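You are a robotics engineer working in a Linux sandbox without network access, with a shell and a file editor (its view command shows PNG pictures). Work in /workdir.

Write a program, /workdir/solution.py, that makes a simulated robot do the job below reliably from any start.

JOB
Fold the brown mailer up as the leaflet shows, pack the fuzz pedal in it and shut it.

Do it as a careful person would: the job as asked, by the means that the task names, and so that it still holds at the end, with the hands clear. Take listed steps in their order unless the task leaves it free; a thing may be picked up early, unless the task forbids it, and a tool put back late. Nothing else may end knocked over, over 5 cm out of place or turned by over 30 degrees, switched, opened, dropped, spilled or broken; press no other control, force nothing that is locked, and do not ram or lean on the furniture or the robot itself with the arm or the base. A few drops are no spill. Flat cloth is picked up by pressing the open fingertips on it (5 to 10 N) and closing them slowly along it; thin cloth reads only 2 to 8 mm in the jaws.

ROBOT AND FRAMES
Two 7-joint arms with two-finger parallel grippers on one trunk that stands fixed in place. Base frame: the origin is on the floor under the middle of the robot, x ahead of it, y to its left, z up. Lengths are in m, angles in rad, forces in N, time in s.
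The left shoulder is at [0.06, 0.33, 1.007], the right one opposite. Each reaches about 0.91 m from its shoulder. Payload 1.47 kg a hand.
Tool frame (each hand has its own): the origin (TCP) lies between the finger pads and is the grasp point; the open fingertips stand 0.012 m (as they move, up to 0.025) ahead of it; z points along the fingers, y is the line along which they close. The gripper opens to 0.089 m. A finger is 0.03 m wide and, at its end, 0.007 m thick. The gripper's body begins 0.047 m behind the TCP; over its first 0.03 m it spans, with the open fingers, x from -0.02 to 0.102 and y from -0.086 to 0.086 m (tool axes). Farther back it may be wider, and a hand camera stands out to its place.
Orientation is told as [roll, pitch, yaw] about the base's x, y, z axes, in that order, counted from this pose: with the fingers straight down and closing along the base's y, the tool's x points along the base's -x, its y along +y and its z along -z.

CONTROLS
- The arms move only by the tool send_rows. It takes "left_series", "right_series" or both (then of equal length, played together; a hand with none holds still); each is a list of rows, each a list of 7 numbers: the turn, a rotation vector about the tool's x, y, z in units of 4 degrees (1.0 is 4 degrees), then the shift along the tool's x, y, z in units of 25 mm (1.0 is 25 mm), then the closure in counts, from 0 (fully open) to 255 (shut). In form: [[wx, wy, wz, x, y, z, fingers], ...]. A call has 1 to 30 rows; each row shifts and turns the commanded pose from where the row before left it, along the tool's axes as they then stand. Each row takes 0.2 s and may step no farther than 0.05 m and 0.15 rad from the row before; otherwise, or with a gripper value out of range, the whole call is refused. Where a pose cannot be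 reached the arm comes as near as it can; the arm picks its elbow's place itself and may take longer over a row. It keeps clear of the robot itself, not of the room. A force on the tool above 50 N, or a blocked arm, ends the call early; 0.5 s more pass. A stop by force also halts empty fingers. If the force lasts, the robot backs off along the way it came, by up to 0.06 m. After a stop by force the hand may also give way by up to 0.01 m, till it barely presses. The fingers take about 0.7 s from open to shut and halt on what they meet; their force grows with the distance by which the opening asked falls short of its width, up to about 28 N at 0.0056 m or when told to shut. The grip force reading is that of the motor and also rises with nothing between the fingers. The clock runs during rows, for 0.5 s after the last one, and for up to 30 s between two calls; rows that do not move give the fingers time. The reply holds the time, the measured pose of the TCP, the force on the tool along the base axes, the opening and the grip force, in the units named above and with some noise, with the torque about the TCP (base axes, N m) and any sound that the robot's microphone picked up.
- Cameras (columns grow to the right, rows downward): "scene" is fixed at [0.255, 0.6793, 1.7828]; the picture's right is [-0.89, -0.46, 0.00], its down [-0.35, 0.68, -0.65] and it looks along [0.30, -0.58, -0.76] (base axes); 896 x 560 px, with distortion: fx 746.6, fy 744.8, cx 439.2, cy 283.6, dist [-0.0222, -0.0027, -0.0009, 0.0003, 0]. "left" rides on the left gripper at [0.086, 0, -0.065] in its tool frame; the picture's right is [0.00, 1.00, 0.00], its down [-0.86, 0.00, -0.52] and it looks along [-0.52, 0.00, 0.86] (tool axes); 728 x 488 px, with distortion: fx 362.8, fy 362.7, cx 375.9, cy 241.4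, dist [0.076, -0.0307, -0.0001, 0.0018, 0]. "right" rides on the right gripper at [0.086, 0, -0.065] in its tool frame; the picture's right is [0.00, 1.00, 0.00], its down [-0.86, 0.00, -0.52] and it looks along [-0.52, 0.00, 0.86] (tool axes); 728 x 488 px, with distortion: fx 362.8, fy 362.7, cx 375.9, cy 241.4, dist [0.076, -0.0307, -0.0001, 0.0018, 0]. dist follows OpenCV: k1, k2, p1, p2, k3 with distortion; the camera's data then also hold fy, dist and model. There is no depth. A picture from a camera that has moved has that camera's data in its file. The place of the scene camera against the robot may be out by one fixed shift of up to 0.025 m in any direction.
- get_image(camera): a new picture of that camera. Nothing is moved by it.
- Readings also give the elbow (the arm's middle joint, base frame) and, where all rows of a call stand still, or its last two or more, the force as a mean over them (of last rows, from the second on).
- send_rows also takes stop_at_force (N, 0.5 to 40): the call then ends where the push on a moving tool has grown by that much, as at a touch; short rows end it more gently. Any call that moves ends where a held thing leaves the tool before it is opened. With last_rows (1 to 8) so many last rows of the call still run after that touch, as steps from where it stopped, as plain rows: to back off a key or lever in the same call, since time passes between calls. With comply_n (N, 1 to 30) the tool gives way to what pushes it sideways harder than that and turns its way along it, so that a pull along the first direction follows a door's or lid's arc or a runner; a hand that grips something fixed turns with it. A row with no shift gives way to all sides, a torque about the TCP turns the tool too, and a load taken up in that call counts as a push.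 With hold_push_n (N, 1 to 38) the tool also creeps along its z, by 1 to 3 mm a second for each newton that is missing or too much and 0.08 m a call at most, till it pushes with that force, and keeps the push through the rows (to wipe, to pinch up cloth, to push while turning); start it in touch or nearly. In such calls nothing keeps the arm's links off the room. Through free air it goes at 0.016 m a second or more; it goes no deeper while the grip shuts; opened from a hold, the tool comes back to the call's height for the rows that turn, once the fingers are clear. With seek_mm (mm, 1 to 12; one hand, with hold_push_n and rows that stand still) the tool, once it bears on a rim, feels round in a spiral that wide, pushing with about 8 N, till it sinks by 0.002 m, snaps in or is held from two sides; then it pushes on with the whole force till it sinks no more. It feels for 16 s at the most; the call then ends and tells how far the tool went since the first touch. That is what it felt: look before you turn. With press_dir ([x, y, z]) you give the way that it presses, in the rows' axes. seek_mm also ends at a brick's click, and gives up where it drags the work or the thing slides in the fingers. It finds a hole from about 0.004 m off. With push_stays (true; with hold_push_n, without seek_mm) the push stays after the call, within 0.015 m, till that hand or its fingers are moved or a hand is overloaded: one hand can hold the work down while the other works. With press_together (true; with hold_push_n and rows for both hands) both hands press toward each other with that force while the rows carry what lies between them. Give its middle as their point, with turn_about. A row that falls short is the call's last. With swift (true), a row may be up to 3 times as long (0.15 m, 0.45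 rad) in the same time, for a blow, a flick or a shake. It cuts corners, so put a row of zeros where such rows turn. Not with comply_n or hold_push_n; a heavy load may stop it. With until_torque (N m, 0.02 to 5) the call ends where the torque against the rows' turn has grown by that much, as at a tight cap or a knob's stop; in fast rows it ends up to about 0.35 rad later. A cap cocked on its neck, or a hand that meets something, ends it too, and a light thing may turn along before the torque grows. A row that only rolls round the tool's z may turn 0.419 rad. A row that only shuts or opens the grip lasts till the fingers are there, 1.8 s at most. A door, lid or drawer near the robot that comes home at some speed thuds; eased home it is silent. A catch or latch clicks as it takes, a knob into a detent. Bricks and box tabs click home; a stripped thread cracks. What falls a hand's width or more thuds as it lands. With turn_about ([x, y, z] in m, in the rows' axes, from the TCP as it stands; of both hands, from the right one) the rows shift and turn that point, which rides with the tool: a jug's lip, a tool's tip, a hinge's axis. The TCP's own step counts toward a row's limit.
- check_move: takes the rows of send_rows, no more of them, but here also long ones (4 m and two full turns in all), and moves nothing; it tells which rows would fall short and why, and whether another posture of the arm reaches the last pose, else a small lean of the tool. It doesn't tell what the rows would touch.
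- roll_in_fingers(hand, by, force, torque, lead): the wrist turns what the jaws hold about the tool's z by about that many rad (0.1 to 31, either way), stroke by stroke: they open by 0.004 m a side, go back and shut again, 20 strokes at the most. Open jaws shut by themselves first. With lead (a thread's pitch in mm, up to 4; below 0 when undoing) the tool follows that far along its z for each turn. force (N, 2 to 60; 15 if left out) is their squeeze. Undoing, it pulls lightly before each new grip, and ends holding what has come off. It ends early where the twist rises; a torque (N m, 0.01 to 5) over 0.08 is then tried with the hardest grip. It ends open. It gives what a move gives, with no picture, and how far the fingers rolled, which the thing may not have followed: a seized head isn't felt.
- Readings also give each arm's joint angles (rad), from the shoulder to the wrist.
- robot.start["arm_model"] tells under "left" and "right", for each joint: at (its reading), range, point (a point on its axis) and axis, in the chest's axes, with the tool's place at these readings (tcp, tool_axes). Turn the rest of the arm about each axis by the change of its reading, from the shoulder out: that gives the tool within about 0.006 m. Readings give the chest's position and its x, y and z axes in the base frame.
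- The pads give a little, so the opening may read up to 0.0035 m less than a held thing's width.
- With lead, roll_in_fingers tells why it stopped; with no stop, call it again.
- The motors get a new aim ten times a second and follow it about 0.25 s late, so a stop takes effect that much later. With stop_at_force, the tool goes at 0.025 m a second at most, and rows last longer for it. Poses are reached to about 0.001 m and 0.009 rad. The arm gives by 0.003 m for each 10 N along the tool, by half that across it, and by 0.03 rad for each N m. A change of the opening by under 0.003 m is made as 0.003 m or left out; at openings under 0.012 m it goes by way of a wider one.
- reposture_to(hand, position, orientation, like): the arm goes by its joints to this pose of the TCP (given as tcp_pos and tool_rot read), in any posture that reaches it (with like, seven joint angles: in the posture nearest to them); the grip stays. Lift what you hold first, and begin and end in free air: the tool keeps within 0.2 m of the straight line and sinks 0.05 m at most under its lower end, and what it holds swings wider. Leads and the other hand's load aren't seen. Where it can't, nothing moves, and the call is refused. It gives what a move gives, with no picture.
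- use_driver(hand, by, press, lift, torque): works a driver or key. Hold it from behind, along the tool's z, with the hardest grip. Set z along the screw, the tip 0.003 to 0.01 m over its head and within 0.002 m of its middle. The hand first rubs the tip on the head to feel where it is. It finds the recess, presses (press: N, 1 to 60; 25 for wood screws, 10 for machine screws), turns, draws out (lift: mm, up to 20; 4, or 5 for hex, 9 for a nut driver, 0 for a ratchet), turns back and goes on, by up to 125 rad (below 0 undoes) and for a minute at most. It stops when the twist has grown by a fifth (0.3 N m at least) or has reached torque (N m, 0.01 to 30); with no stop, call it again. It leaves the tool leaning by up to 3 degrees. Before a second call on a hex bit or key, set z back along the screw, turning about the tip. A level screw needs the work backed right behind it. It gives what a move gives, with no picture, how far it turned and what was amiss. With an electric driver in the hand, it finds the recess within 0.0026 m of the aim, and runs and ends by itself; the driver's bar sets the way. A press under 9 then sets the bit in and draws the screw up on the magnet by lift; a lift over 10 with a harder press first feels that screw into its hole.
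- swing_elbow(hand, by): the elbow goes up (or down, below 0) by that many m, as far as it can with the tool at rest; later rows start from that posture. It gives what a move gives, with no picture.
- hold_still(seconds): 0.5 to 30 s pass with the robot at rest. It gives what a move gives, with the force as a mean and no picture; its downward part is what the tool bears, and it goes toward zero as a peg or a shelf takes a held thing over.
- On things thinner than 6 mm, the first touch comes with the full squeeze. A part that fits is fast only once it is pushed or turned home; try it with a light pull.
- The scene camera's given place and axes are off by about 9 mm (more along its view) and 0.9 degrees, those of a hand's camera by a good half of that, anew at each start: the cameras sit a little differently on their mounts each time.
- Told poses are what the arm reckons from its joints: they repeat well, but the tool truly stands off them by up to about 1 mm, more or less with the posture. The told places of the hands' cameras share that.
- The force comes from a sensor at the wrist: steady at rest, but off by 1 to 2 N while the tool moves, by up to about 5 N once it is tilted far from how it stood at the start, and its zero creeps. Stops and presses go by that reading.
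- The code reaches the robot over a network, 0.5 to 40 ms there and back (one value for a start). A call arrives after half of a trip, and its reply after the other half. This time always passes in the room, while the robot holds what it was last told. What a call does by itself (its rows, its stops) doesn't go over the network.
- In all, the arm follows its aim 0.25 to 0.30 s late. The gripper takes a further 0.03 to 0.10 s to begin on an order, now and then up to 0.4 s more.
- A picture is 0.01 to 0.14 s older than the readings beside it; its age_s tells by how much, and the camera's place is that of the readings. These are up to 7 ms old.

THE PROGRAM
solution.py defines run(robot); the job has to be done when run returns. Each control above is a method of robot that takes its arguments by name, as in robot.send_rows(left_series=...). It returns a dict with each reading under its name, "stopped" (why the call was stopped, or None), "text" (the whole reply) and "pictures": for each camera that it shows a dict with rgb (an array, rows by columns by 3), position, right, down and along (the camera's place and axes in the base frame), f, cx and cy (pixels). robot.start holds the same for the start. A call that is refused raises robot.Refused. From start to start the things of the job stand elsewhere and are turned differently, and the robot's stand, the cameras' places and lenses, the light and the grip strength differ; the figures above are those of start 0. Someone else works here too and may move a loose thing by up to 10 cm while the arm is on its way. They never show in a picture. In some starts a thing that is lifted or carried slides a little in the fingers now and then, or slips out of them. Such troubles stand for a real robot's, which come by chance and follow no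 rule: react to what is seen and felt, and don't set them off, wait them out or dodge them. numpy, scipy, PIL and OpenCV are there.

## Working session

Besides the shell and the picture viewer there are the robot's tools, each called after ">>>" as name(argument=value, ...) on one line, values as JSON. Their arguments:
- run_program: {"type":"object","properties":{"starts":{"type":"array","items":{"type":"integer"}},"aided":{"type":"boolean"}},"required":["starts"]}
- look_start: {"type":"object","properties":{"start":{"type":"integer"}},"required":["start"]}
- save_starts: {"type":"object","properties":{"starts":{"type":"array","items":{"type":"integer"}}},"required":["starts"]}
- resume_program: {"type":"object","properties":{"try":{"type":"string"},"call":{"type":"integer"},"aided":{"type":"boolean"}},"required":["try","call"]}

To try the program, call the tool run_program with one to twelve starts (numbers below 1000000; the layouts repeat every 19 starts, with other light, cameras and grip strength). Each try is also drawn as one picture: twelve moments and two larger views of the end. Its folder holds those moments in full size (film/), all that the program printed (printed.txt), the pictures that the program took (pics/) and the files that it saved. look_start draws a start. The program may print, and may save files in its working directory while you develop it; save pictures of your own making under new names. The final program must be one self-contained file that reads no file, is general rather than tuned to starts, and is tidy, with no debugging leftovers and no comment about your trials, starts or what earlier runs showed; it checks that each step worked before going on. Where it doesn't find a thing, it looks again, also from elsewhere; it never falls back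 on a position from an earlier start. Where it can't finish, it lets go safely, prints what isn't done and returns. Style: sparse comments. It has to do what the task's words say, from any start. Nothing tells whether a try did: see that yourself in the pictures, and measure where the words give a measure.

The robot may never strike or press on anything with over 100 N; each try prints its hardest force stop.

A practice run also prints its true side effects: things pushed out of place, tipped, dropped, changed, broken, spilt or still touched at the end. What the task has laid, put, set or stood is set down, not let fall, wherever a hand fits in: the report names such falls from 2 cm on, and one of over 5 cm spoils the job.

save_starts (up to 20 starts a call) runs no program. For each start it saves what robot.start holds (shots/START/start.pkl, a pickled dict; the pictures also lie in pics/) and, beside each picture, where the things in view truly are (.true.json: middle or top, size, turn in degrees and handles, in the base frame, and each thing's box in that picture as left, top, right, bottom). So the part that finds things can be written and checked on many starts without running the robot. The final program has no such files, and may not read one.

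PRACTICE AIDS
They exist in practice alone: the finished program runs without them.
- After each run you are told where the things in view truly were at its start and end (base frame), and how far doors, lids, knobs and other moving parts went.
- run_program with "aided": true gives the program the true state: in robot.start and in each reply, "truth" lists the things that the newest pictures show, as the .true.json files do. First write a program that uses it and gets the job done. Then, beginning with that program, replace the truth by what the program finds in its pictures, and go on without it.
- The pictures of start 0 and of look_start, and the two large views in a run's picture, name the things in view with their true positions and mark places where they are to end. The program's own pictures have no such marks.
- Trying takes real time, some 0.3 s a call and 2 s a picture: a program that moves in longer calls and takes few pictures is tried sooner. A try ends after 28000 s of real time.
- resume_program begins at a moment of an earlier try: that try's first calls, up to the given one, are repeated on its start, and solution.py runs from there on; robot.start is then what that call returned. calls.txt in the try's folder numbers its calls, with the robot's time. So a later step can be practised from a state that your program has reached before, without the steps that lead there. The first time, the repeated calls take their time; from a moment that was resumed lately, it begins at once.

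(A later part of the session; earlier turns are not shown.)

>>> run_program(starts=[0], aided=true)

```text
start 0: the program ran to its end; ended at 11 s after 10 calls; force stops 0; side effects: none; picture: runs/002_start0/film.png
truly, at the start (base frame, m): brown mailer middle [0.492, -0.023, 0.732], turned -104.0 degrees; fuzz pedal middle [0.633, -0.2, 0.745], turned -163.0 degrees; brown mailer inside top [0.496, -0.024, 0.733], turned -104.0 degrees; brown mailer left front ear middle [0.447, 0.083, 0.732], turned to -0.0 degrees (shut 90.0, open 0.0); brown mailer left outer wall middle [0.518, 0.077, 0.732], turned to -0.0 degrees (shut 90.0, open 0.0); brown mailer left wall top middle [0.525, 0.107, 0.732], turned to -0.0 degrees (shut 90.0, open 0.0); brown mailer left inner wall middle [0.533, 0.136, 0.732], turned to 0.0 degrees (shut 90.0, open 0.0); brown mailer front wall middle [0.423, -0.005, 0.732], turned to -0.0 degrees (shut 90.0, open 0.0); brown mailer left back ear middle [0.583, 0.048, 0.732], turned to 0.0 degrees (shut 90.0, open 0.0); black piano key middle [0.447, 0.286, 0.744], turned -88.0 degrees; brown mailer back wall middle [0.562, -0.041, 0.732], turned to -0.1 degrees (shut 90.0, open 0.0); brown mailer right inner wall middle [0.452, -0.182, 0.732], turned to 0.0 degrees (shut 90.0, open 0.0); brown mailer right wall top middle [0.459, -0.153, 0.732], turned to -0.0 degrees (shut 90.0, open 0.0); brown mailer right front ear middle [0.402, -0.094, 0.732], turned to -0.0 degrees (shut 90.0, open 0.0); brown mailer left lid wing middle [0.65, 0.024, 0.732], turned to -0.0 degrees (shut 90.0, open 0.0); brown mailer right outer wall middle [0.467, -0.123, 0.732], turned to -0.0 degrees (shut 90.0, open 0.0)
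truly, at the end (base frame, m): brown mailer middle [0.492, -0.023, 0.732], turned -104.0 degrees; fuzz pedal middle [0.633, -0.2, 0.745], turned -163.0 degrees; brown mailer inside top [0.496, -0.024, 0.733], turned -104.0 degrees; brown mailer back wall middle [0.562, -0.041, 0.732], turned to -0.1 degrees (shut 90.0, open 0.0); brown mailer front wall middle [0.423, -0.005, 0.732], turned to -0.0 degrees (shut 90.0, open 0.0); brown mailer right outer wall middle [0.467, -0.123, 0.732], turned to -0.0 degrees (shut 90.0, open 0.0); brown mailer right back ear middle [0.537, -0.129, 0.732], turned to -0.0 degrees (shut 90.0, open 0.0); brown mailer left outer wall middle [0.518, 0.077, 0.732], turned to -0.0 degrees (shut 90.0, open 0.0); brown mailer left back ear middle [0.583, 0.048, 0.732], turned to 0.0 degrees (shut 90.0, open 0.0); brown mailer right front ear middle [0.402, -0.094, 0.732], turned to -0.0 degrees (shut 90.0, open 0.0); brown mailer left front ear middle [0.447, 0.083, 0.732], turned to -0.0 degrees (shut 90.0, open 0.0); brown mailer right wall top middle [0.459, -0.153, 0.732], turned to -0.0 degrees (shut 90.0, open 0.0); brown mailer lid middle [0.629, -0.058, 0.732], turned to -0.0 degrees (shut 90.0, open 0.0); brown mailer left wall top middle [0.525, 0.107, 0.732], turned to -0.0 degrees (shut 90.0, open 0.0); brown mailer right lid wing middle [0.608, -0.139, 0.732], turned to -0.0 degrees (shut 90.0, open 0.0); brown mailer left lid wing middle [0.65, 0.024, 0.732], turned to -0.0 degrees (shut 90.0, open 0.0)
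truly, parts that move: brown mailer left front ear turns from 90 (shut) to 0 (open) degrees: -0 at the start, -0 to -0 on the way, -0 at the end; brown mailer left outer wall turns from 90 (shut) to 0 (open) degrees: -0 at the start, -0 to -0 on the way, -0 at the end; brown mailer left wall top turns from 90 (shut) to 0 (open) degrees: -0 at the start, -0 to -0 on the way, -0 at the end; brown mailer left inner wall turns from 90 (shut) to 0 (open) degrees: 0 at the start, 0 to 0 on the way, 0 at the end; brown mailer front wall turns from 90 (shut) to 0 (open) degrees: -0 at the start, -0 to -0 on the way, -0 at the end; brown mailer left back ear turns from 90 (shut) to 0 (open) degrees: 0 at the start, 0 to 0 on the way, 0 at the end; brown mailer back wall turns from 90 (shut) to 0 (open) degrees: -0.1 at the start, -0.1 to -0.1 on the way, -0.1 at the end; brown mailer right inner wall turns from 90 (shut) to 0 (open) degrees: 0 at the start, 0 to 0 on the way, 0 at the end
0.94] time_s: 7.9
left_tcp_pos: [0.4502, 0.3499, 1.0499]
left_tool_rot: [0.0, 0.0, 0.0]
left_contact_force: [-0.3, 0.2, 0.1]
left_torque: [-0.03, -0.04, -0.01]
left_grip_width: 0.0889
left_grip_force: 0.0
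left_joint angles: [0.469, -0.337, -0.442, 2.107, -0.145, 1.344, -3.06]
left_elbow: [0.0241, 0.373, 1.299]
right_tcp_pos: [0.7385, -0.0975, 0.9403]
right_tool_rot: [0.007, -0.551, 0.002]
right_contact_force: [-0.3, 0.6, -0.9]
right_torque: [-0.01, -0.1, -0.02]
right_grip_width: 0.0889
right_grip_force: 0.3
right_joint angles: [0.859, 0.639, -0.616, 1.573, 0.278, 0.517, -2.915]
right_elbow: [0.2199, -0.1919, 1.2171]
right joints allow a turn about the tool's z of: [6.283, -0.698]
chest position: [0.0002, 0.0001, 1.007]
chest axes: [[1.0, 0.0, 0.0], [0.0, 1.0, -0.0001], [0.0, 0.0001, 1.0]] ['stopped', 'text', 'time_s', 'left_tcp_pos', 'left_tool_rot', 'left_contact_force', 'left_torque', 'left_grip_width', 'left_grip_force', 'left_joint angles', 'left_elbow', 'right_tcp_pos', 'right_tool_rot', 'right_contact_force', 'right_torque', 'right_grip_width', 'right_grip_force', 'right_joint angles', 'right_elbow', "right joints allow a turn about the tool's z of", 'chest position', 'chest axes', 'truth', 'pictures'] [] 1.018437147140503
right [ 0.5  -0.03  0.95] time_s: 11.0
left_tcp_pos: [0.4501, 0.35, 1.0499]
left_tool_rot: [0.0, 0.0, 0.0]
left_contact_force: [-0.2, 0.0, 0.0]
left_torque: [0.0, -0.02, 0.0]
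left_grip_width: 0.0889
left_grip_force: 0.1
left_joint angles: [0.468, -0.337, -0.442, 2.107, -0.145, 1.344, -3.06]
left_elbow: [0.0241, 0.373, 1.299]
right_tcp_pos: [0.5016, -0.0301, 0.9483]
right_tool_rot: [-0.009, 0.499, -0.012]
right_contact_force: [0.1, 0.0, 0.3]
right_torque: [-0.01, 0.0, -0.01]
right_grip_width: 0.0889
right_grip_force: 0.1
right_joint angles: [0.742, 0.67, -0.405, 1.185, 0.424, 1.805, -2.775]
right_elbow: [0.2361, -0.197, 1.2071]
right joints allow a turn about the tool's z of: [6.109, -0.349]
chest position: [0.0002, 0.0, 1.007]
chest axes: [[1.0, 0.0, 0.0], [0.0, 1.0, 0.0], [0.0, 0.0, 1.0]] ['stopped', 'text', 'time_s', 'left_tcp_pos', 'left_tool_rot', 'left_contact_force', 'left_torque', 'left_grip_width', 'left_grip_force', 'left_joint angles', 'left_elbow', 'right_tcp_pos', 'right_tool_rot', 'right_contact_force', 'right_torque', 'right_grip_width', 'right_grip_force', 'right_joint angles', 'right_elbow', "right joints allow a turn about the tool's z of", 'chest position', 'chest axes', 'truth', 'pictures'] [] 2.2873849868774414
```

```bash
cd /workdir; ls -R runs/002_start0; cat runs/002_start0/calls.txt; head -c 5000 runs/002_start0/printed.txt | tail -c 1800
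```

```text
runs/002_start0:
calls.txt
film
film.png
pics
printed.txt
solution.py

runs/002_start0/film:
00_0s.png
01_0s.png
02_5s.png
03_5s.png
04_5s.png
05_11s.png
06_11s.png
07_11s.png
08_11s.png
09_11s.png
10_11s.png
11_11s.png

runs/002_start0/pics:
000_left.json
000_left.png
000_right.json
000_right.png
000_scene.json
000_scene.png
004_right.json
004_right.png
006_right.json
006_right.png
008_right.json
008_right.png
011_right.json
011_right.png
012_scene.json
012_scene.png
1 2.0 s send_rows
2 5.1 s send_rows
3 5.2 s get_image
4 6.5 s send_rows
5 6.5 s get_image
6 7.9 s send_rows
7 7.9 s get_image
8 11.0 s send_rows
9 11.1 s get_image
10 11.1 s get_image
rque: [0.04, -0.05, 0.01]
left_grip_width: 0.0889
left_grip_force: 0.2
left_joint angles: [0.471, -0.337, -0.443, 2.107, -0.145, 1.346, -3.063]
left_elbow: [0.024, 0.374, 1.2991]
right_tcp_pos: [0.4483, -0.2828, 1.0404]
right_tool_rot: [0.0, 0.0, 0.0]
right_contact_force: [0.1, 0.0, -0.5]
right_torque: [0.0, 0.02, 0.0]
right_grip_width: 0.0889
right_grip_force: 0.0
right_joint angles: [1.131, -0.476, -0.824, 2.121, -0.351, 1.37, -2.705]
right_elbow: [0.0511, -0.4391, 1.2842]
left joints allow a turn about the tool's z of: [0.0, -6.283]
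chest position: [0.0002, -0.0001, 1.007]
chest axes: [[1.0, 0.0, 0.0001], [0.0, 1.0, 0.0001], [-0.0001, -0.0001, 1.0]] ['stopped', 'text', 'time_s', 'left_tcp_pos', 'left_tool_rot', 'left_contact_force', 'left_torque', 'left_grip_width', 'left_grip_force', 'left_joint angles', 'left_elbow', 'right_tcp_pos', 'right_tool_rot', 'right_contact_force', 'right_torque', 'right_grip_width', 'right_grip_force', 'right_joint angles', 'right_elbow', "left joints allow a turn about the tool's z of", 'chest position', 'chest axes', 'truth', 'pictures'] [] 2.035020112991333
right [ 0.68 -0.02  0.98] time_s: 5.1
left_tcp_pos: [0.4502, 0.3499, 1.05]
left_tool_rot: [0.0, 0.0, 0.0]
left_contact_force: [-0.1, 0.0, 0.1]
left_torque: [0.01, -0.01, 0.0]
left_grip_width: 0.0889
left_grip_force: 0.1
left_joint angles: [0.468, -0.337, -0.442, 2.107, -0.145, 1.344, -3.06]
left_elbow: [0.0241, 0.373, 1.299]
right_tcp_pos: [0.68, -0.0203, 0.9813]
right_tool_rot: [-0.003, -0.3, 0.003]
right_contact_force: [0.2, -0.3, -0.3]
right_torque: [0.04, 0.01, 0.02]
right_grip_width: 0.0
right_grip_force: 18.9
right_joint angles: [0.998, 0.707, -0.759, 1.269, 0.387, 1.056, -2.854]
right_elbow: [0.2092, -0.1648, 1.2049]
right joints allow a turn about the tool's z of: [6.109, -0
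```

View /workdir/runs/002_start0/film.png

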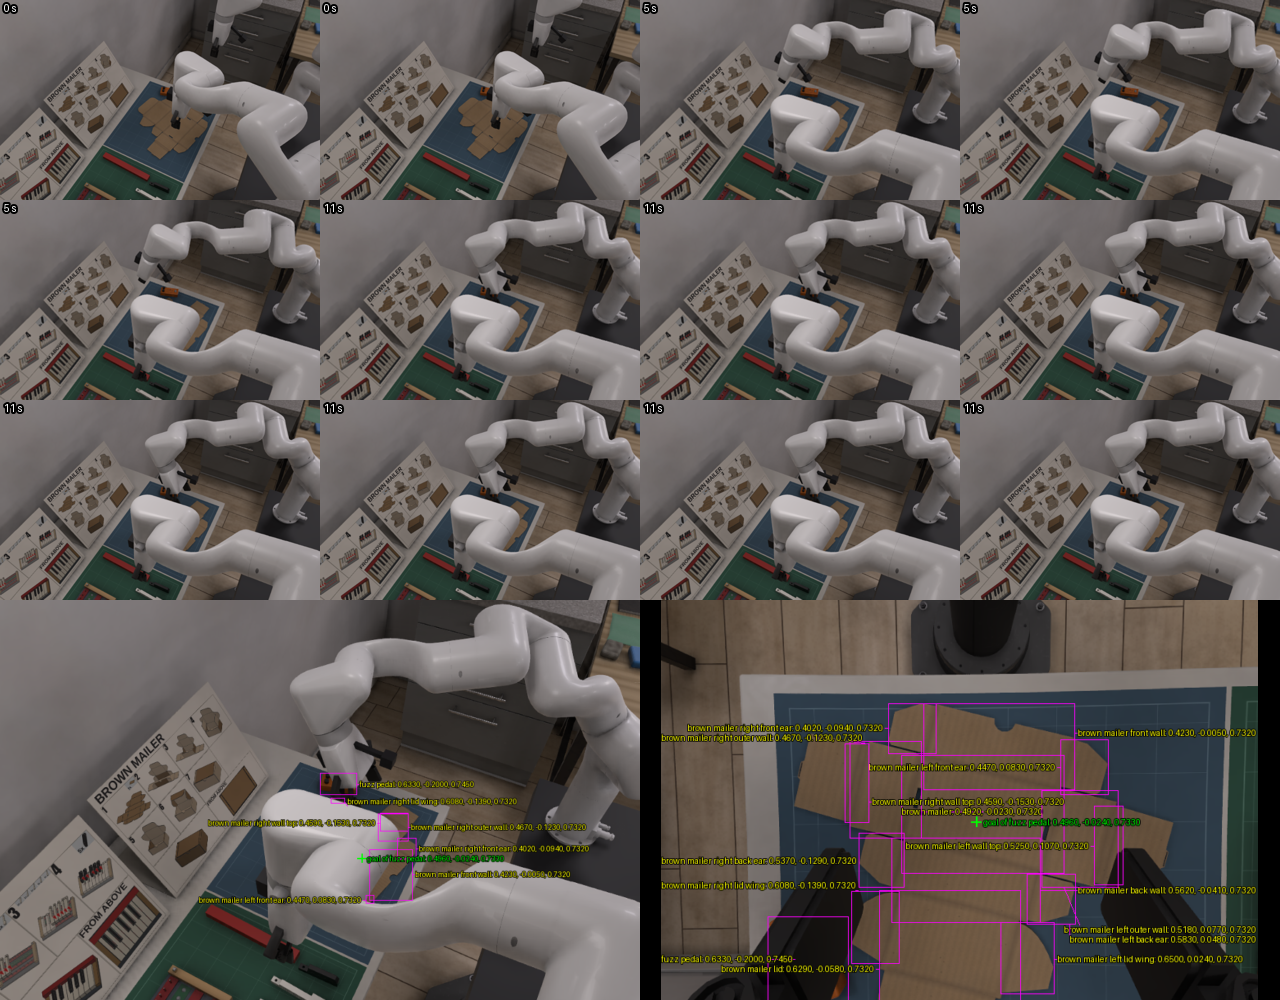

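```bash
cd /workdir; python3 -c "
import cv2, numpy as np
for n in ['004','006','008']:
    im=cv2.imread(f'runs/002_start0/pics/{n}_right.png')
    im=cv2.resize(im[::-1,::-1],None,fx=2,fy=2,interpolation=cv2.INTER_CUBIC)
    cv2.imwrite(f'dbg/l{n}.png',im)
"
```

```text
(no output)
```

View /workdir/dbg/l006.png

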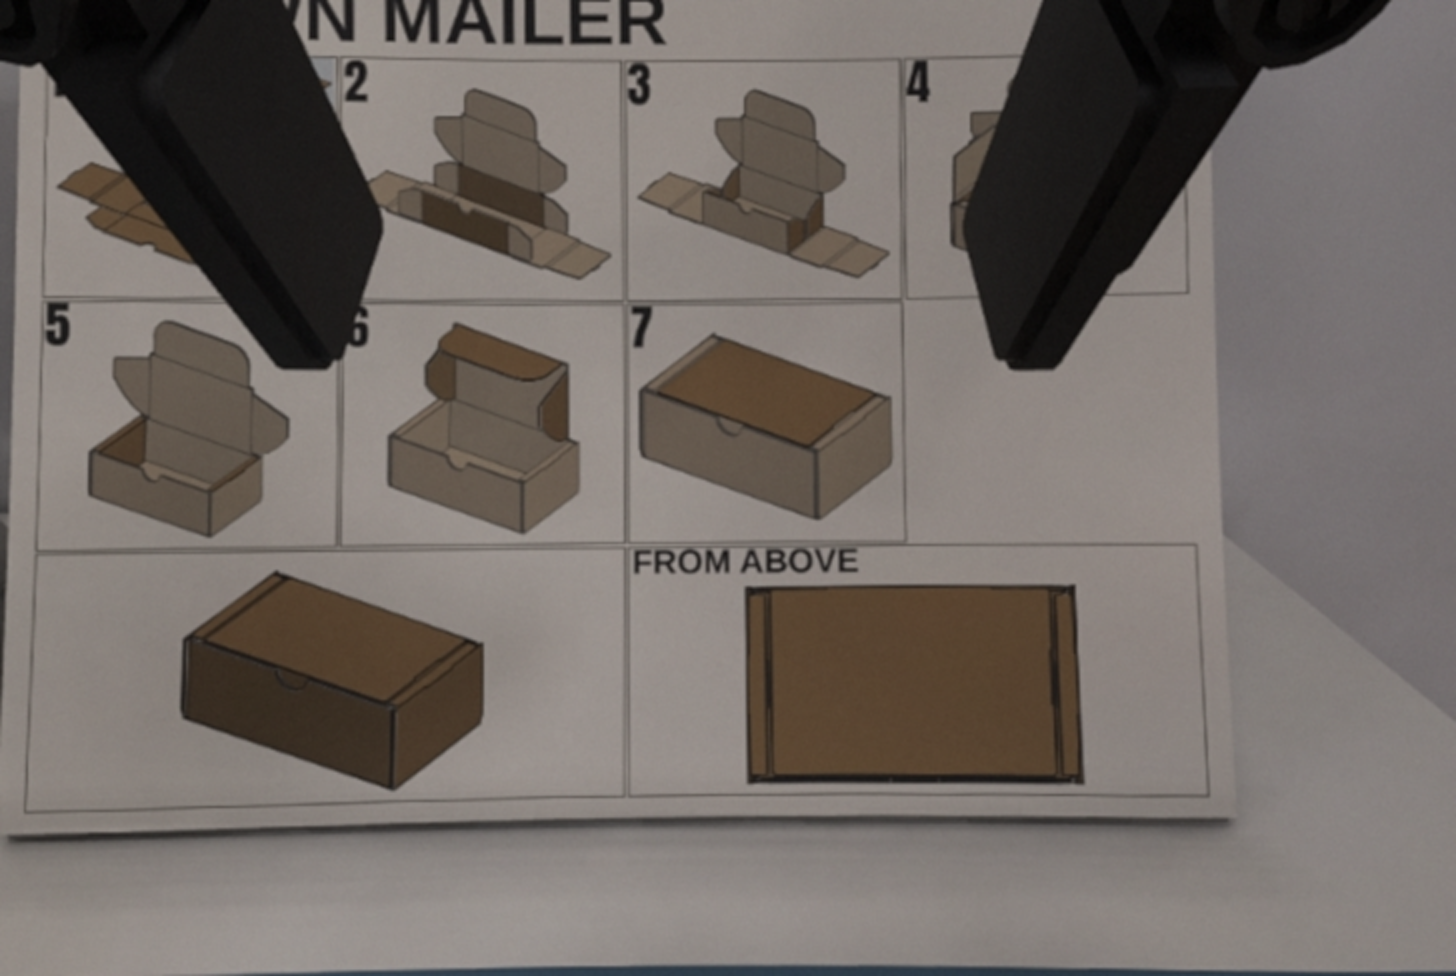

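View /workdir/runs/002_start0/pics/011_right.png

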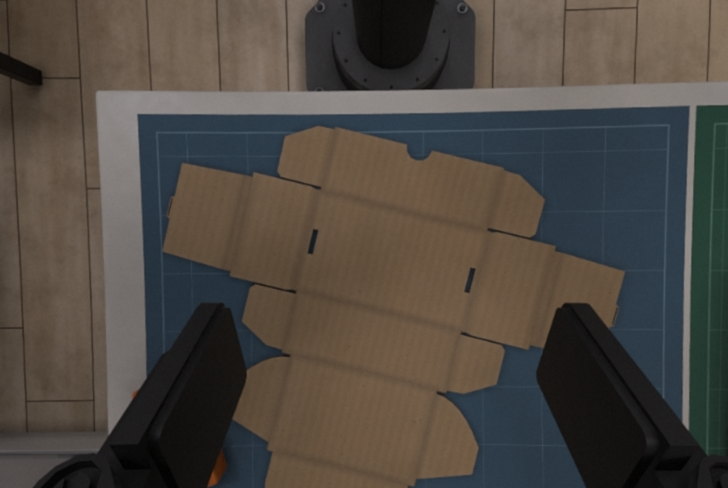

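```bash
cd /workdir; python3 -m pip list 2>/dev/null | head -40; mkdir -p dev; cat > dev/core.py <<'EOF'
import numpy as np, cv2, time, pickle
from scipy.spatial.transform import Rotation as Rot
from scipy.optimize import least_squares

DOWN = np.diag([-1., 1., -1.])
HANDS = ('left', 'right')
X, Y, Z = np.eye(3)
rad = np.radians

def vec(*a): return np.array(a, float)
def unit(v): return np.asarray(v, float) / np.linalg.norm(v)
def turn(axis, a): return Rot.from_rotvec(np.asarray(axis, float) * a).as_matrix()
def rotvec(R): return Rot.from_matrix(R).as_rotvec()
def rot_of(rpy): return Rot.from_euler('xyz', rpy).as_matrix() @ DOWN
def rpy_of(R): return Rot.from_matrix(R @ DOWN).as_euler('xyz')
def frame(z, x):
    z = unit(z); x = unit(x - z * (x @ z))
    return np.column_stack([x, np.cross(z, x), z])

class Bot:
    def __init__(s, robot):
        s.robot = robot; s.st = robot.start; s.n = 0
        s.cmd = {}; s.grip = {}
        for h in HANDS:
            s.sync(h); w = s.st[h + '_grip_width']
            s.grip[h] = 0 if w > 0.085 else 255 if w < 0.004 else 255 * (1 - w / 0.089)
    def pose(s, h): return np.array(s.st[h + '_tcp_pos']), rot_of(s.st[h + '_tool_rot'])
    def force(s, h): return np.array(s.st[h + '_contact_force'])
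    def sync(s, h): s.cmd[h] = s.pose(h)
    def call(s, name, **k):
        s.st = getattr(s.robot, name)(**k); s.n += 1
        return s.st
    def look(s, cam):
        return s.call('get_image', camera=cam)['pictures'][cam]
    def steps(s, h, way, v=0.2, w=0.65):
        p0, R0 = s.cmd[h]; g0 = s.grip[h]; out = []
        for pt in way:
            p, R = pt[0], pt[1]; g = pt[2] if len(pt) > 2 and pt[2] is not None else g0
            rv = rotvec(R0.T @ R)
            n = int(max(np.linalg.norm(p - p0) / (0.2 * v), np.linalg.norm(rv) / (0.2 * w)) - 1e-6) + 1
            out += [(p0 + (p - p0) * i / n, R0 @ turn(rv, i / n), g0 + (g - g0) * i / n) for i in range(1, n + 1)]
            p0, R0, g0 = p, R, g
        return out
    def play(s, paths, **opt):
        n = max(len(p) for p in paths.values())
        paths = {h: list(p) + [p[-1]] * (n - len(p)) for h, p in paths.items()}
        for a in range(0, n, 30):
            args = {}
            for h, path in paths.items():
                p0, R0 = s.cmd[h]; rows = []
                for p, R, g in path[a:a + 30]:
                    rows.append([float(x) for x in (*(rotvec(R0.T @ R) / rad(4)), *(R0.T @ (p - p0) / 0.025), np.clip(g, 0, 255))])
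                    p0, R0 = p, R
                args[h + '_series'] = rows; s.cmd[h] = (p0, R0); s.grip[h] = g
            s.call('send_rows', **args, **opt)
            if s.st['stopped']:
                for h in paths: s.sync(h)
                return s.st['stopped']
    def go(s, h, *way, v=0.2, w=0.65, rest=0, **opt):
        path = s.steps(h, way, v, w)
        return s.play({h: path + [path[-1]] * rest}, **opt)
    def both(s, left, right, v=0.2, w=0.65, rest=0, **opt):
        a, b = s.steps('left', left, v, w), s.steps('right', right, v, w)
        return s.play({'left': a + [a[-1]] * rest, 'right': b + [b[-1]] * rest}, **opt)
    def notes(s):
        keep = [l for l in s.st['text'].split('\n') if not l.startswith(('left_', 'right_', 'chest', 'time_s', 'left joints allow', 'right joints allow'))]
        return ' | '.join(keep)
    def show(s, tag, *hs):
        o = f'[{s.n}] {tag} t={s.st["time_s"]}'
        for h in hs:
            p, R = s.pose(h); c, Rc = s.cmd[h]
            o += f' {h[0]}: p={np.round(p*1000,1).tolist()} d={np.round((p-c)*1000,1).tolist()} dr={np.degrees(np.linalg.norm(rotvec(R.T@Rc))):.1f} F={s.st[h+"_contact_force"]} w={s.st[h+"_grip_width"]}'
        print(o, s.notes())

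def cam_pose(pos, look, up):
    """tool pose that puts the hand camera at pos, looking along look, picture-down along up"""
    Rc = frame(look, np.cross(up, look))
    C = np.column_stack([[0, 1, 0], unit([-0.8559, 0, -0.5171]), unit([-0.5171, 0, 0.8559])])
    R = Rc @ C.T
    return pos - R @ vec(0.086, 0, -0.065), R
EOF
cat > dev/e1.py <<'EOF'
def run(robot):
    b=Bot(robot); pics=[]
    def shot(c,tag):
        p=b.look(c); pics.append((tag,c,p,{h:b.pose(h) for h in HANDS},b.st['truth'],b.st['right_grip_width']))
    b.go('left',(vec(0.45,0.3,1.05),rot_of([0,0,-0.3])))
    for pos,yaw in [((0.52,-0.03,1.05),0),((0.50,-0.13,0.96),-0.25),((0.55,0.07,0.96),-0.25),((0.62,-0.06,0.96),-0.25),((0.42,-0.02,0.96),-0.25)]:
        b.go('right',cam_pose(vec(*pos),-Z,turn(Z,yaw)@X),rest=2); b.show('cam','right'); shot('right','blank')
    b.go('right',(vec(0.5,-0.3,0.95),rot_of([0,0,-1.57]),255),(vec(0.5,-0.3,0.95),rot_of([0,0,-3.14])))
    # command bookkeeping against the table
    b.go('right',(vec(0.42,-0.26,0.77),rot_of([0,0,-3.14])),rest=2); b.show('above','right')
    b.go('right',(vec(0.42,-0.26,0.74),rot_of([0,0,-3.14])),v=0.01,stop_at_force=3); b.show('touch','right')
    for i in range(2):
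        b.go('right',b.cmd['right'],rest=2); b.show('still','right')
    p,R=b.cmd['right']
    b.go('right',(p-0.003*Z,R),rest=2); b.show('push','right')
    for i in range(2):
        b.go('right',b.cmd['right'],rest=2); b.show('still','right')
    b.go('right',(p+0.02*Z,R),rest=2); b.show('up','right')
    b.go('right',(p+0.02*Z,R,0),rest=4)
    b.go('right',(vec(0.42,-0.26,0.73),rot_of([0,0,-3.14])),v=0.01,stop_at_force=3); b.show('touch open','right')
    b.go('right',b.cmd['right'],rest=2); b.show('still','right')
    b.go('right',(vec(0.45,-0.2,0.9),rot_of([0,0,-3.14])))
    R=frame(Y,Z)
    b.go('right',(vec(0.5,0.05,0.88),frame(Y,-X),255),rest=2); b.show('side','right')
    b.go('left',cam_pose(vec(0.45,0.03,1.14),-Z,-Y),rest=2); b.show('cam','left')
    shot('left','xz')
    b.go('right',(vec(0.5,0.05,0.88),frame(Y,-Z)),rest=2); b.show('side','right')
    shot('left','yz')
    for g in (190,128,0):
        b.go('right',(*b.cmd['right'],g),rest=4); b.show('side','right')
        shot('left','yz')
    pickle.dump(pics,open('pics.pkl','wb'))
EOF
cat dev/core.py dev/e1.py > solution.py
```

```text
(no output)
```

>>> run_program(starts=[0], aided=true)

```text
start 0: the program crashed; ended at 5 s after 3 calls; force stops 0; side effects: none; picture: runs/003_start0/film.png
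truly, at the start (base frame, m): brown mailer middle [0.492, -0.023, 0.732], turned -104.0 degrees; fuzz pedal middle [0.633, -0.2, 0.745], turned -163.0 degrees; brown mailer inside top [0.496, -0.024, 0.733], turned -104.0 degrees; brown mailer left front ear middle [0.447, 0.083, 0.732], turned to -0.0 degrees (shut 90.0, open 0.0); brown mailer left outer wall middle [0.518, 0.077, 0.732], turned to -0.0 degrees (shut 90.0, open 0.0); brown mailer left wall top middle [0.525, 0.107, 0.732], turned to -0.0 degrees (shut 90.0, open 0.0); brown mailer left inner wall middle [0.533, 0.136, 0.732], turned to 0.0 degrees (shut 90.0, open 0.0); brown mailer front wall middle [0.423, -0.005, 0.732], turned to -0.0 degrees (shut 90.0, open 0.0); brown mailer left back ear middle [0.583, 0.048, 0.732], turned to 0.0 degrees (shut 90.0, open 0.0); black piano key middle [0.447, 0.286, 0.744], turned -88.0 degrees; brown mailer back wall middle [0.562, -0.041, 0.732], turned to -0.1 degrees (shut 90.0, open 0.0); brown mailer right inner wall middle [0.452, -0.182, 0.732], turned to 0.0 degrees (shut 90.0, open 0.0); brown mailer right wall top middle [0.459, -0.153, 0.732], turned to -0.0 degrees (shut 90.0, open 0.0); brown mailer right front ear middle [0.402, -0.094, 0.732], turned to -0.0 degrees (shut 90.0, open 0.0); brown mailer left lid wing middle [0.65, 0.024, 0.732], turned to -0.0 degrees (shut 90.0, open 0.0); brown mailer right outer wall middle [0.467, -0.123, 0.732], turned to -0.0 degrees (shut 90.0, open 0.0)
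truly, at the end (base frame, m): brown mailer middle [0.492, -0.023, 0.732], turned -104.0 degrees; fuzz pedal middle [0.633, -0.2, 0.745], turned -163.0 degrees; brown mailer inside top [0.496, -0.024, 0.733], turned -104.0 degrees; brown mailer back wall middle [0.562, -0.041, 0.732], turned to -0.1 degrees (shut 90.0, open 0.0); brown mailer lid middle [0.629, -0.058, 0.732], turned to -0.0 degrees (shut 90.0, open 0.0); brown mailer left back ear middle [0.583, 0.048, 0.732], turned to 0.0 degrees (shut 90.0, open 0.0); brown mailer right back ear middle [0.537, -0.129, 0.732], turned to -0.0 degrees (shut 90.0, open 0.0); brown mailer left lid wing middle [0.65, 0.024, 0.732], turned to -0.0 degrees (shut 90.0, open 0.0); brown mailer right lid wing middle [0.608, -0.139, 0.732], turned to -0.0 degrees (shut 90.0, open 0.0); brown mailer left outer wall middle [0.518, 0.077, 0.732], turned to -0.0 degrees (shut 90.0, open 0.0); brown mailer right outer wall middle [0.467, -0.123, 0.732], turned to -0.0 degrees (shut 90.0, open 0.0); brown mailer front wall middle [0.423, -0.005, 0.732], turned to -0.0 degrees (shut 90.0, open 0.0); brown mailer tuck flap middle [0.693, -0.074, 0.732], turned to 0.0 degrees (shut 90.0, open 0.0); brown mailer left wall top middle [0.525, 0.107, 0.732], turned to -0.0 degrees (shut 90.0, open 0.0); brown mailer right wall top middle [0.459, -0.153, 0.732], turned to -0.0 degrees (shut 90.0, open 0.0); brown mailer left front ear middle [0.447, 0.083, 0.732], turned to -0.0 degrees (shut 90.0, open 0.0)
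truly, parts that move: brown mailer left front ear turns from 90 (shut) to 0 (open) degrees: -0 at the start, -0 to -0 on the way, -0 at the end; brown mailer left outer wall turns from 90 (shut) to 0 (open) degrees: -0 at the start, -0 to -0 on the way, -0 at the end; brown mailer left wall top turns from 90 (shut) to 0 (open) degrees: -0 at the start, -0 to -0 on the way, -0 at the end; brown mailer left inner wall turns from 90 (shut) to 0 (open) degrees: 0 at the start, 0 to 0 on the way, 0 at the end; brown mailer front wall turns from 90 (shut) to 0 (open) degrees: -0 at the start, -0 to -0 on the way, -0 at the end; brown mailer left back ear turns from 90 (shut) to 0 (open) degrees: 0 at the start, 0 to 0 on the way, 0 at the end; brown mailer back wall turns from 90 (shut) to 0 (open) degrees: -0.1 at the start, -0.1 to -0.1 on the way, -0.1 at the end; brown mailer right inner wall turns from 90 (shut) to 0 (open) degrees: 0 at the start, 0 to 0 on the way, 0 at the end
[2] cam t=5.2 r: p=[556.5, -36.8, 952.9] d=[-3.5, -6.8, 3.0] dr=1.0 F=[0.3, 0.3, 0.1] w=0.0889 right hand out of reach, approached as far as the arm can: row 8 (row 8: the arm is stretched; short by 0.008 m and 0.017 rad)
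Traceback (most recent call last):
  File "solution.py", line 87, in run
    b.go('right',cam_pose(vec(*pos),-Z,turn(Z,yaw)@X),rest=2); b.show('cam','right'); shot('right','blank')
                                                                                      ~~~~^^^^^^^^^^^^^^^^^
  File "solution.py", line 84, in shot
    p=b.look(c); pics.append((tag,c,p,{h:b.pose(h) for h in HANDS},b.st['truth'],b.st['right_grip_width']))
                                         ~~~~~~^^^
  File "solution.py", line 27, in pose
    def pose(s, h): return np.array(s.st[h + '_tcp_pos']), rot_of(s.st[h + '_tool_rot'])
                                    ~~~~^^^^^^^^^^^^^^^^
KeyError: 'left_tcp_pos'
```

```bash
cd /workdir; python3 - <<'EOF'
s=open('dev/core.py').read()
s=s.replace("""        return s.call('get_image', camera=cam)['pictures'][cam]""","""        r = s.robot.get_image(camera=cam); s.n += 1
        if 'truth' in r: s.st['truth'] = r['truth']
        return r['pictures'][cam]""")
open('dev/core.py','w').write(s)
s=open('dev/e1.py').read()
s=s.replace("((0.52,-0.03,1.05),0),((0.50,-0.13,0.96),-0.25),((0.55,0.07,0.96),-0.25),((0.62,-0.06,0.96),-0.25),((0.42,-0.02,0.96),-0.25)","((0.47,-0.05,1.05),0),((0.48,-0.15,0.94),-0.25),((0.46,0.02,0.94),0.4),((0.58,-0.1,0.94),-1.5),((0.62,-0.03,0.98),-2.8),((0.5,0.07,0.95),-2.8)")
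s=s.replace("b.go('right',(vec(0.5,-0.3,0.95),rot_of([0,0,-1.57]),255),(vec(0.5,-0.3,0.95),rot_of([0,0,-3.14])))","b.go('right',(vec(0.5,-0.3,0.95),rot_of([0,0,-3.14]),255))")
s=s.replace("vec(0.45,0.3,1.05),rot_of([0,0,-0.3])","vec(0.45,0.4,1.05),rot_of([0,0,0.5])")
s=s.replace("""    R=frame(Y,Z)
    b.go('right',(vec(0.5,0.05,0.88),frame(Y,-X),255),rest=2); b.show('side','right')
    b.go('left',cam_pose(vec(0.45,0.03,1.14),-Z,-Y),rest=2); b.show('cam','left')""","""    b.go('right',(vec(0.5,0.05,0.88),frame(Y,X),255),rest=2); b.show('side','right')
    b.go('left',cam_pose(vec(0.5,0.03,1.14),-Z,Y),rest=2); b.show('cam','left')""").replace("frame(Y,-Z)","frame(Y,Z)")
open('dev/e1.py','w').write(s)
EOF
cat dev/core.py dev/e1.py > solution.py; python3 -c "
import importlib
for m in ['mujoco','matplotlib','numba','torch','skimage','trimesh','sympy']:
    try: importlib.import_module(m); print(m,'yes')
    except Exception as e: print(m,'no')
"; which gcc g++ cc
python3 -c "
import pickle,numpy as np
for i in range(19):
    d=pickle.load(open(f'shots/{i}/start.pkl','rb'))
    print(i,d['left_tcp_pos'],d['left_tool_rot'],d['left_joint angles'][-1],d['right_tcp_pos'],d['right_tool_rot'],d['right_joint angles'][-1],d['pictures']['scene']['position'],d['pictures']['left']['f'],d['pictures']['left']['rgb'].shape)
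"
```

```text
mujoco yes
matplotlib no
numba no
torch no
skimage no
trimesh no
sympy no
0 [0.4506, 0.1029, 0.9974] [0.0, 0.0, 0.0] -2.616 [0.4483, -0.2826, 1.0405] [0.0, 0.0, 0.0] -2.704 [0.255  0.6793 1.7828] 362.8 (488, 728, 3)
1 [0.4344, 0.3112, 1.0467] [0.002, 0.0, -0.001] 2.751 [0.4153, -0.5147, 1.0689] [0.0, 0.0, 0.0] 2.485 [ 0.2343 -0.597   1.6122] 362.8 (488, 728, 3)
2 [0.4209, 0.192, 1.0362] [-0.002, 0.002, 0.003] -2.693 [0.4214, -0.1909, 1.0577] [0.0, -0.001, 0.0] -2.423 [0.231  0.5984 1.3403] 362.8 (488, 728, 3)
3 [0.446, 0.2422, 1.0072] [0.0, 0.0, 0.0] -2.553 [0.4606, -0.6555, 0.9943] [0.0, 0.0, 0.0] 2.452 [0.3918 0.6673 1.4031] 362.8 (488, 728, 3)
4 [0.4112, 0.2112, 1.0758] [0.0, 0.002, 0.0] -2.632 [0.4218, -0.1921, 1.0571] [0.002, -0.003, 0.0] -2.423 [0.488  0.5118 1.5131] 362.8 (488, 728, 3)
5 [0.5545, 0.1034, 0.964] [0.0, 0.0, 0.002] -2.627 [0.3801, -0.2642, 1.0627] [-0.002, 0.0, 0.0] -2.429 [0.4076 0.6142 1.3829] 362.8 (488, 728, 3)
6 [0.417, 0.2002, 1.0169] [0.0, 0.002, 0.002] -2.705 [0.4257, -0.1825, 1.0543] [-0.001, 0.0, 0.0] -2.426 [ 0.3301 -0.802   1.6057] 362.8 (488, 728, 3)
7 [0.4574, 0.2768, 0.9687] [0.002, -0.002, 0.002] -2.686 [0.4237, -0.1876, 1.025] [-0.002, 0.0, 0.0] -2.428 [0.3883 0.5873 1.3968] 362.8 (488, 728, 3)
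8 [0.5487, 0.3136, 1.0177] [0.002, -0.002, 0.001] -2.569 [0.4486, -0.1139, 1.0472] [0.0, 0.0, 0.0] -2.621 [ 0.2363 -0.4949  1.3199] 362.8 (488, 728, 3)
9 [0.4528, 0.2293, 1.0448] [0.0, 0.0, 0.002] -2.627 [0.4181, -0.1975, 1.0105] [-0.002, 0.0, 0.002] -2.417 [ 0.4545 -0.5057  1.4581] 362.8 (488, 728, 3)
10 [0.3809, 0.0893, 1.0607] [0.0, -0.002, -0.002] -2.478 [0.4064, -0.3066, 1.0662] [0.0, 0.0, 0.002] -2.665 [0.5082 0.5265 1.4498] 362.8 (488, 728, 3)
11 [0.3793, 0.2643, 1.0768] [-0.002, 0.002, 0.0] -2.648 [0.4513, -0.1028, 1.0094] [0.0, 0.0, 0.0] -2.62 [0.5371 0.731  1.3466] 362.8 (488, 728, 3)
12 [0.3693, 0.2782, 1.0766] [0.0, 0.0, 0.0] -2.529 [0.4811, -0.1098, 1.0184] [0.0, -0.002, 0.002] -2.662 [0.4092 0.7385 1.368 ] 362.8 (488, 728, 3)
13 [0.4912, 0.2098, 0.9906] [0.0, 0.0, 0.002] -2.546 [0.472, -0.2117, 0.9814] [0.0, 0.002, 0.0] -2.663 [ 0.4584 -0.5959  1.3284] 362.8 (488, 728, 3)
14 [0.5185, 0.1907, 0.9669] [0.0, 0.0, 0.002] -2.838 [0.4187, -0.1979, 1.0254] [-0.002, 0.0, 0.0] -2.421 [ 0.2664 -0.5281  1.3208] 362.8 (488, 728, 3)
15 [0.5401, 0.1917, 0.9871] [0.0, -0.002, 0.0] -2.442 [0.5699, -0.2903, 0.9686] [0.002, 0.0, 0.0] -2.531 [-0.1371 -0.8323  2.0508] 362.8 (488, 728, 3)
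16 [0.4298, 0.3428, 1.0749] [0.0, 0.0, 0.002] -2.627 [0.4596, -0.0555, 1.021] [0.0, 0.0, 0.0] -2.538 [0.4219 0.8432 1.2923] 362.8 (488, 728, 3)
17 [0.4485, 0.1128, 1.0161] [0.002, -0.002, -0.003] -2.63 [0.4164, -0.3067, 1.0256] [0.0, 0.0, 0.0] -2.628 [0.2408 0.6264 1.7645] 362.8 (488, 728, 3)
18 [0.4674, 0.2404, 0.9962] [-0.009, 0.002, 0.005] -2.611 [0.6095, -0.1942, 0.9808] [0.0, 0.0, 0.002] -2.681 [ 0.2097 -0.2576  1.5707] 362.8 (488, 728, 3)which: no gcc in (/usr/local/sbin:/usr/local/bin:/usr/sbin:/usr/bin:/sbin:/bin)
which: no g++ in (/usr/local/sbin:/usr/local/bin:/usr/sbin:/usr/bin:/sbin:/bin)
which: no cc in (/usr/local/sbin:/usr/local/bin:/usr/sbin:/usr/bin:/sbin:/bin)
```

>>> run_program(starts=[0], aided=true)

```text
start 0: the program ran to its end; ended at 56 s after 37 calls; force stops 0; side effects: none; picture: runs/004_start0/film.png
truly, at the start (base frame, m): brown mailer middle [0.492, -0.023, 0.732], turned -104.0 degrees; fuzz pedal middle [0.633, -0.2, 0.745], turned -163.0 degrees; brown mailer inside top [0.496, -0.024, 0.733], turned -104.0 degrees; brown mailer left front ear middle [0.447, 0.083, 0.732], turned to -0.0 degrees (shut 90.0, open 0.0); brown mailer left outer wall middle [0.518, 0.077, 0.732], turned to -0.0 degrees (shut 90.0, open 0.0); brown mailer left wall top middle [0.525, 0.107, 0.732], turned to -0.0 degrees (shut 90.0, open 0.0); brown mailer left inner wall middle [0.533, 0.136, 0.732], turned to 0.0 degrees (shut 90.0, open 0.0); brown mailer front wall middle [0.423, -0.005, 0.732], turned to -0.0 degrees (shut 90.0, open 0.0); brown mailer left back ear middle [0.583, 0.048, 0.732], turned to 0.0 degrees (shut 90.0, open 0.0); black piano key middle [0.447, 0.286, 0.744], turned -88.0 degrees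; brown mailer back wall middle [0.562, -0.041, 0.732], turned to -0.1 degrees (shut 90.0, open 0.0); brown mailer right inner wall middle [0.452, -0.182, 0.732], turned to 0.0 degrees (shut 90.0, open 0.0); brown mailer right wall top middle [0.459, -0.153, 0.732], turned to -0.0 degrees (shut 90.0, open 0.0); brown mailer right front ear middle [0.402, -0.094, 0.732], turned to -0.0 degrees (shut 90.0, open 0.0); brown mailer left lid wing middle [0.65, 0.024, 0.732], turned to -0.0 degrees (shut 90.0, open 0.0); brown mailer right outer wall middle [0.467, -0.123, 0.732], turned to -0.0 degrees (shut 90.0, open 0.0)
truly, at the end (base frame, m): brown mailer middle [0.492, -0.023, 0.732], turned -104.0 degrees; fuzz pedal middle [0.633, -0.2, 0.745], turned -163.0 degrees; brown mailer inside top [0.496, -0.024, 0.733], turned -104.0 degrees; brown mailer left outer wall middle [0.518, 0.077, 0.732], turned to -0.0 degrees (shut 90.0, open 0.0); brown mailer left wall top middle [0.525, 0.107, 0.732], turned to -0.0 degrees (shut 90.0, open 0.0); brown mailer left front ear middle [0.447, 0.083, 0.732], turned to -0.0 degrees (shut 90.0, open 0.0); brown mailer left back ear middle [0.583, 0.048, 0.732], turned to 0.0 degrees (shut 90.0, open 0.0); brown mailer left inner wall middle [0.533, 0.136, 0.732], turned to 0.0 degrees (shut 90.0, open 0.0); brown mailer front wall middle [0.423, -0.005, 0.732], turned to -0.0 degrees (shut 90.0, open 0.0); brown mailer back wall middle [0.562, -0.041, 0.732], turned to -0.1 degrees (shut 90.0, open 0.0); brown mailer left lid wing middle [0.65, 0.024, 0.732], turned to -0.0 degrees (shut 90.0, open 0.0); brown mailer lid middle [0.629, -0.058, 0.732], turned to -0.0 degrees (shut 90.0, open 0.0); brown mailer right front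 ear middle [0.402, -0.094, 0.732], turned to -0.0 degrees (shut 90.0, open 0.0); brown mailer right outer wall middle [0.467, -0.123, 0.732], turned to -0.0 degrees (shut 90.0, open 0.0); brown mailer right wall top middle [0.459, -0.153, 0.732], turned to -0.0 degrees (shut 90.0, open 0.0); brown mailer right lid wing middle [0.608, -0.139, 0.732], turned to -0.0 degrees (shut 90.0, open 0.0)
truly, parts that move: brown mailer left front ear turns from 90 (shut) to 0 (open) degrees: -0 at the start, -0 to -0 on the way, -0 at the end; brown mailer left outer wall turns from 90 (shut) to 0 (open) degrees: -0 at the start, -0 to -0 on the way, -0 at the end; brown mailer left wall top turns from 90 (shut) to 0 (open) degrees: -0 at the start, -0 to -0 on the way, -0 at the end; brown mailer left inner wall turns from 90 (shut) to 0 (open) degrees: 0 at the start, 0 to 0 on the way, 0 at the end; brown mailer front wall turns from 90 (shut) to 0 (open) degrees: -0 at the start, -0 to -0 on the way, -0 at the end; brown mailer left back ear turns from 90 (shut) to 0 (open) degrees: 0 at the start, 0 to 0 on the way, 0 at the end; brown mailer back wall turns from 90 (shut) to 0 (open) degrees: -0.1 at the start, -0.1 to -0.1 on the way, -0.1 at the end; brown mailer right inner wall turns from 90 (shut) to 0 (open) degrees: 0 at the start, 0 to 0 on the way, 0 at the end
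[2] cam t=4.6 r: p=[510.3, -49.8, 950.2] d=[0.3, 0.2, 0.3] dr=0.1 F=[0.1, 0.1, 0.1] w=0.0889 
[4] cam t=6.4 r: p=[518.5, -160.5, 839.9] d=[-0.3, -0.6, 0.0] dr=0.2 F=[0.2, 0.1, -0.1] w=0.0889 
[6] cam t=8.4 r: p=[497.1, 35.4, 840.0] d=[0.3, -0.2, 0.1] dr=0.2 F=[0.5, -0.1, 0.4] w=0.0889 
[8] cam t=12.4 r: p=[582.8, -140.1, 839.8] d=[-0.0, -0.2, -0.1] dr=0.3 F=[-0.3, -0.1, -0.8] w=0.0889 
[10] cam t=15.4 r: p=[582.3, -43.4, 879.9] d=[-0.0, -0.0, 0.0] dr=0.2 F=[0.1, -0.6, -0.7] w=0.0889 
[12] cam t=17.2 r: p=[461.8, 55.8, 850.1] d=[-0.5, -0.8, 0.2] dr=0.2 F=[0.3, -0.5, -0.8] w=0.0889 
[15] above t=21.9 r: p=[419.4, -260.3, 769.9] d=[-0.6, -0.3, -0.1] dr=0.2 F=[0.2, -0.1, -0.2] w=0.0 
[16] touch t=24.4 r: p=[420.1, -260.2, 754.5] d=[0.0, 0.0, 0.0] dr=0.0 F=[0.5, -0.1, 0.1] w=0.0 stopped in row 10 (right hand): the force on the tool changed by as much as was asked; the commanded pose now lies on the row's line, as far along as the tool got
[17] still t=25.6 r: p=[419.9, -260.1, 754.5] d=[-0.2, 0.1, 0.0] dr=0.2 F=[0.3, -0.1, 0.2] w=0.0 
[18] still t=26.8 r: p=[419.9, -260.1, 754.5] d=[-0.2, 0.1, 0.0] dr=0.1 F=[0.2, -0.1, 0.2] w=0.0 
[19] push t=27.9 r: p=[420.0, -260.2, 754.4] d=[-0.1, 0.0, 2.9] dr=0.2 F=[-3.5, -0.3, 10.4] w=0.0 
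[20] still t=29.1 r: p=[420.0, -260.2, 754.4] d=[-0.1, 0.0, 2.9] dr=0.2 F=[-3.4, -0.2, 10.3] w=0.0 
[21] still t=30.2 r: p=[420.0, -260.2, 754.4] d=[-0.1, 0.0, 2.9] dr=0.2 F=[-3.4, -0.3, 10.4] w=0.0 
[22] up t=31.4 r: p=[420.2, -260.3, 774.2] d=[0.1, -0.1, -0.3] dr=0.2 F=[0.0, 0.0, -0.1] w=0.0 
[24] touch open t=37.8 r: p=[419.7, -260.2, 742.3] d=[0.0, 0.0, 0.0] dr=0.0 F=[0.3, 0.0, 0.2] w=0.0889 stopped in row 19 (right hand): the force on the tool changed by as much as was asked; the commanded pose now lies on the row's line, as far along as the tool got
[25] still t=39.0 r: p=[419.7, -260.2, 742.3] d=[0.0, 0.0, 0.0] dr=0.0 F=[0.2, 0.1, 0.1] w=0.0889 
[27] side t=44.1 r: p=[501.0, 50.2, 879.3] d=[1.0, 0.2, -0.7] dr=0.2 F=[-0.7, -0.8, -1.8] w=0.0 
[28] cam t=47.0 l: p=[499.8, 69.7, 1040.1] d=[-0.2, -0.3, 0.2] dr=0.2 F=[-0.3, 0.0, 0.0] w=0.0889 
[30] side t=50.6 r: p=[500.8, 50.2, 879.6] d=[0.8, 0.2, -0.4] dr=0.4 F=[-0.8, -0.9, -2.1] w=0.0 
[32] side t=52.4 r: p=[501.1, 50.1, 879.6] d=[1.1, 0.1, -0.4] dr=0.1 F=[-0.8, -0.8, -1.9] w=0.0226 
[34] side t=54.2 r: p=[501.1, 50.1, 879.6] d=[1.1, 0.1, -0.4] dr=0.2 F=[-0.8, -0.8, -1.8] w=0.0441 
[36] side t=56.2 r: p=[501.1, 50.1, 879.6] d=[1.1, 0.1, -0.4] dr=0.2 F=[-0.9, -0.8, -1.6] w=0.0889
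```

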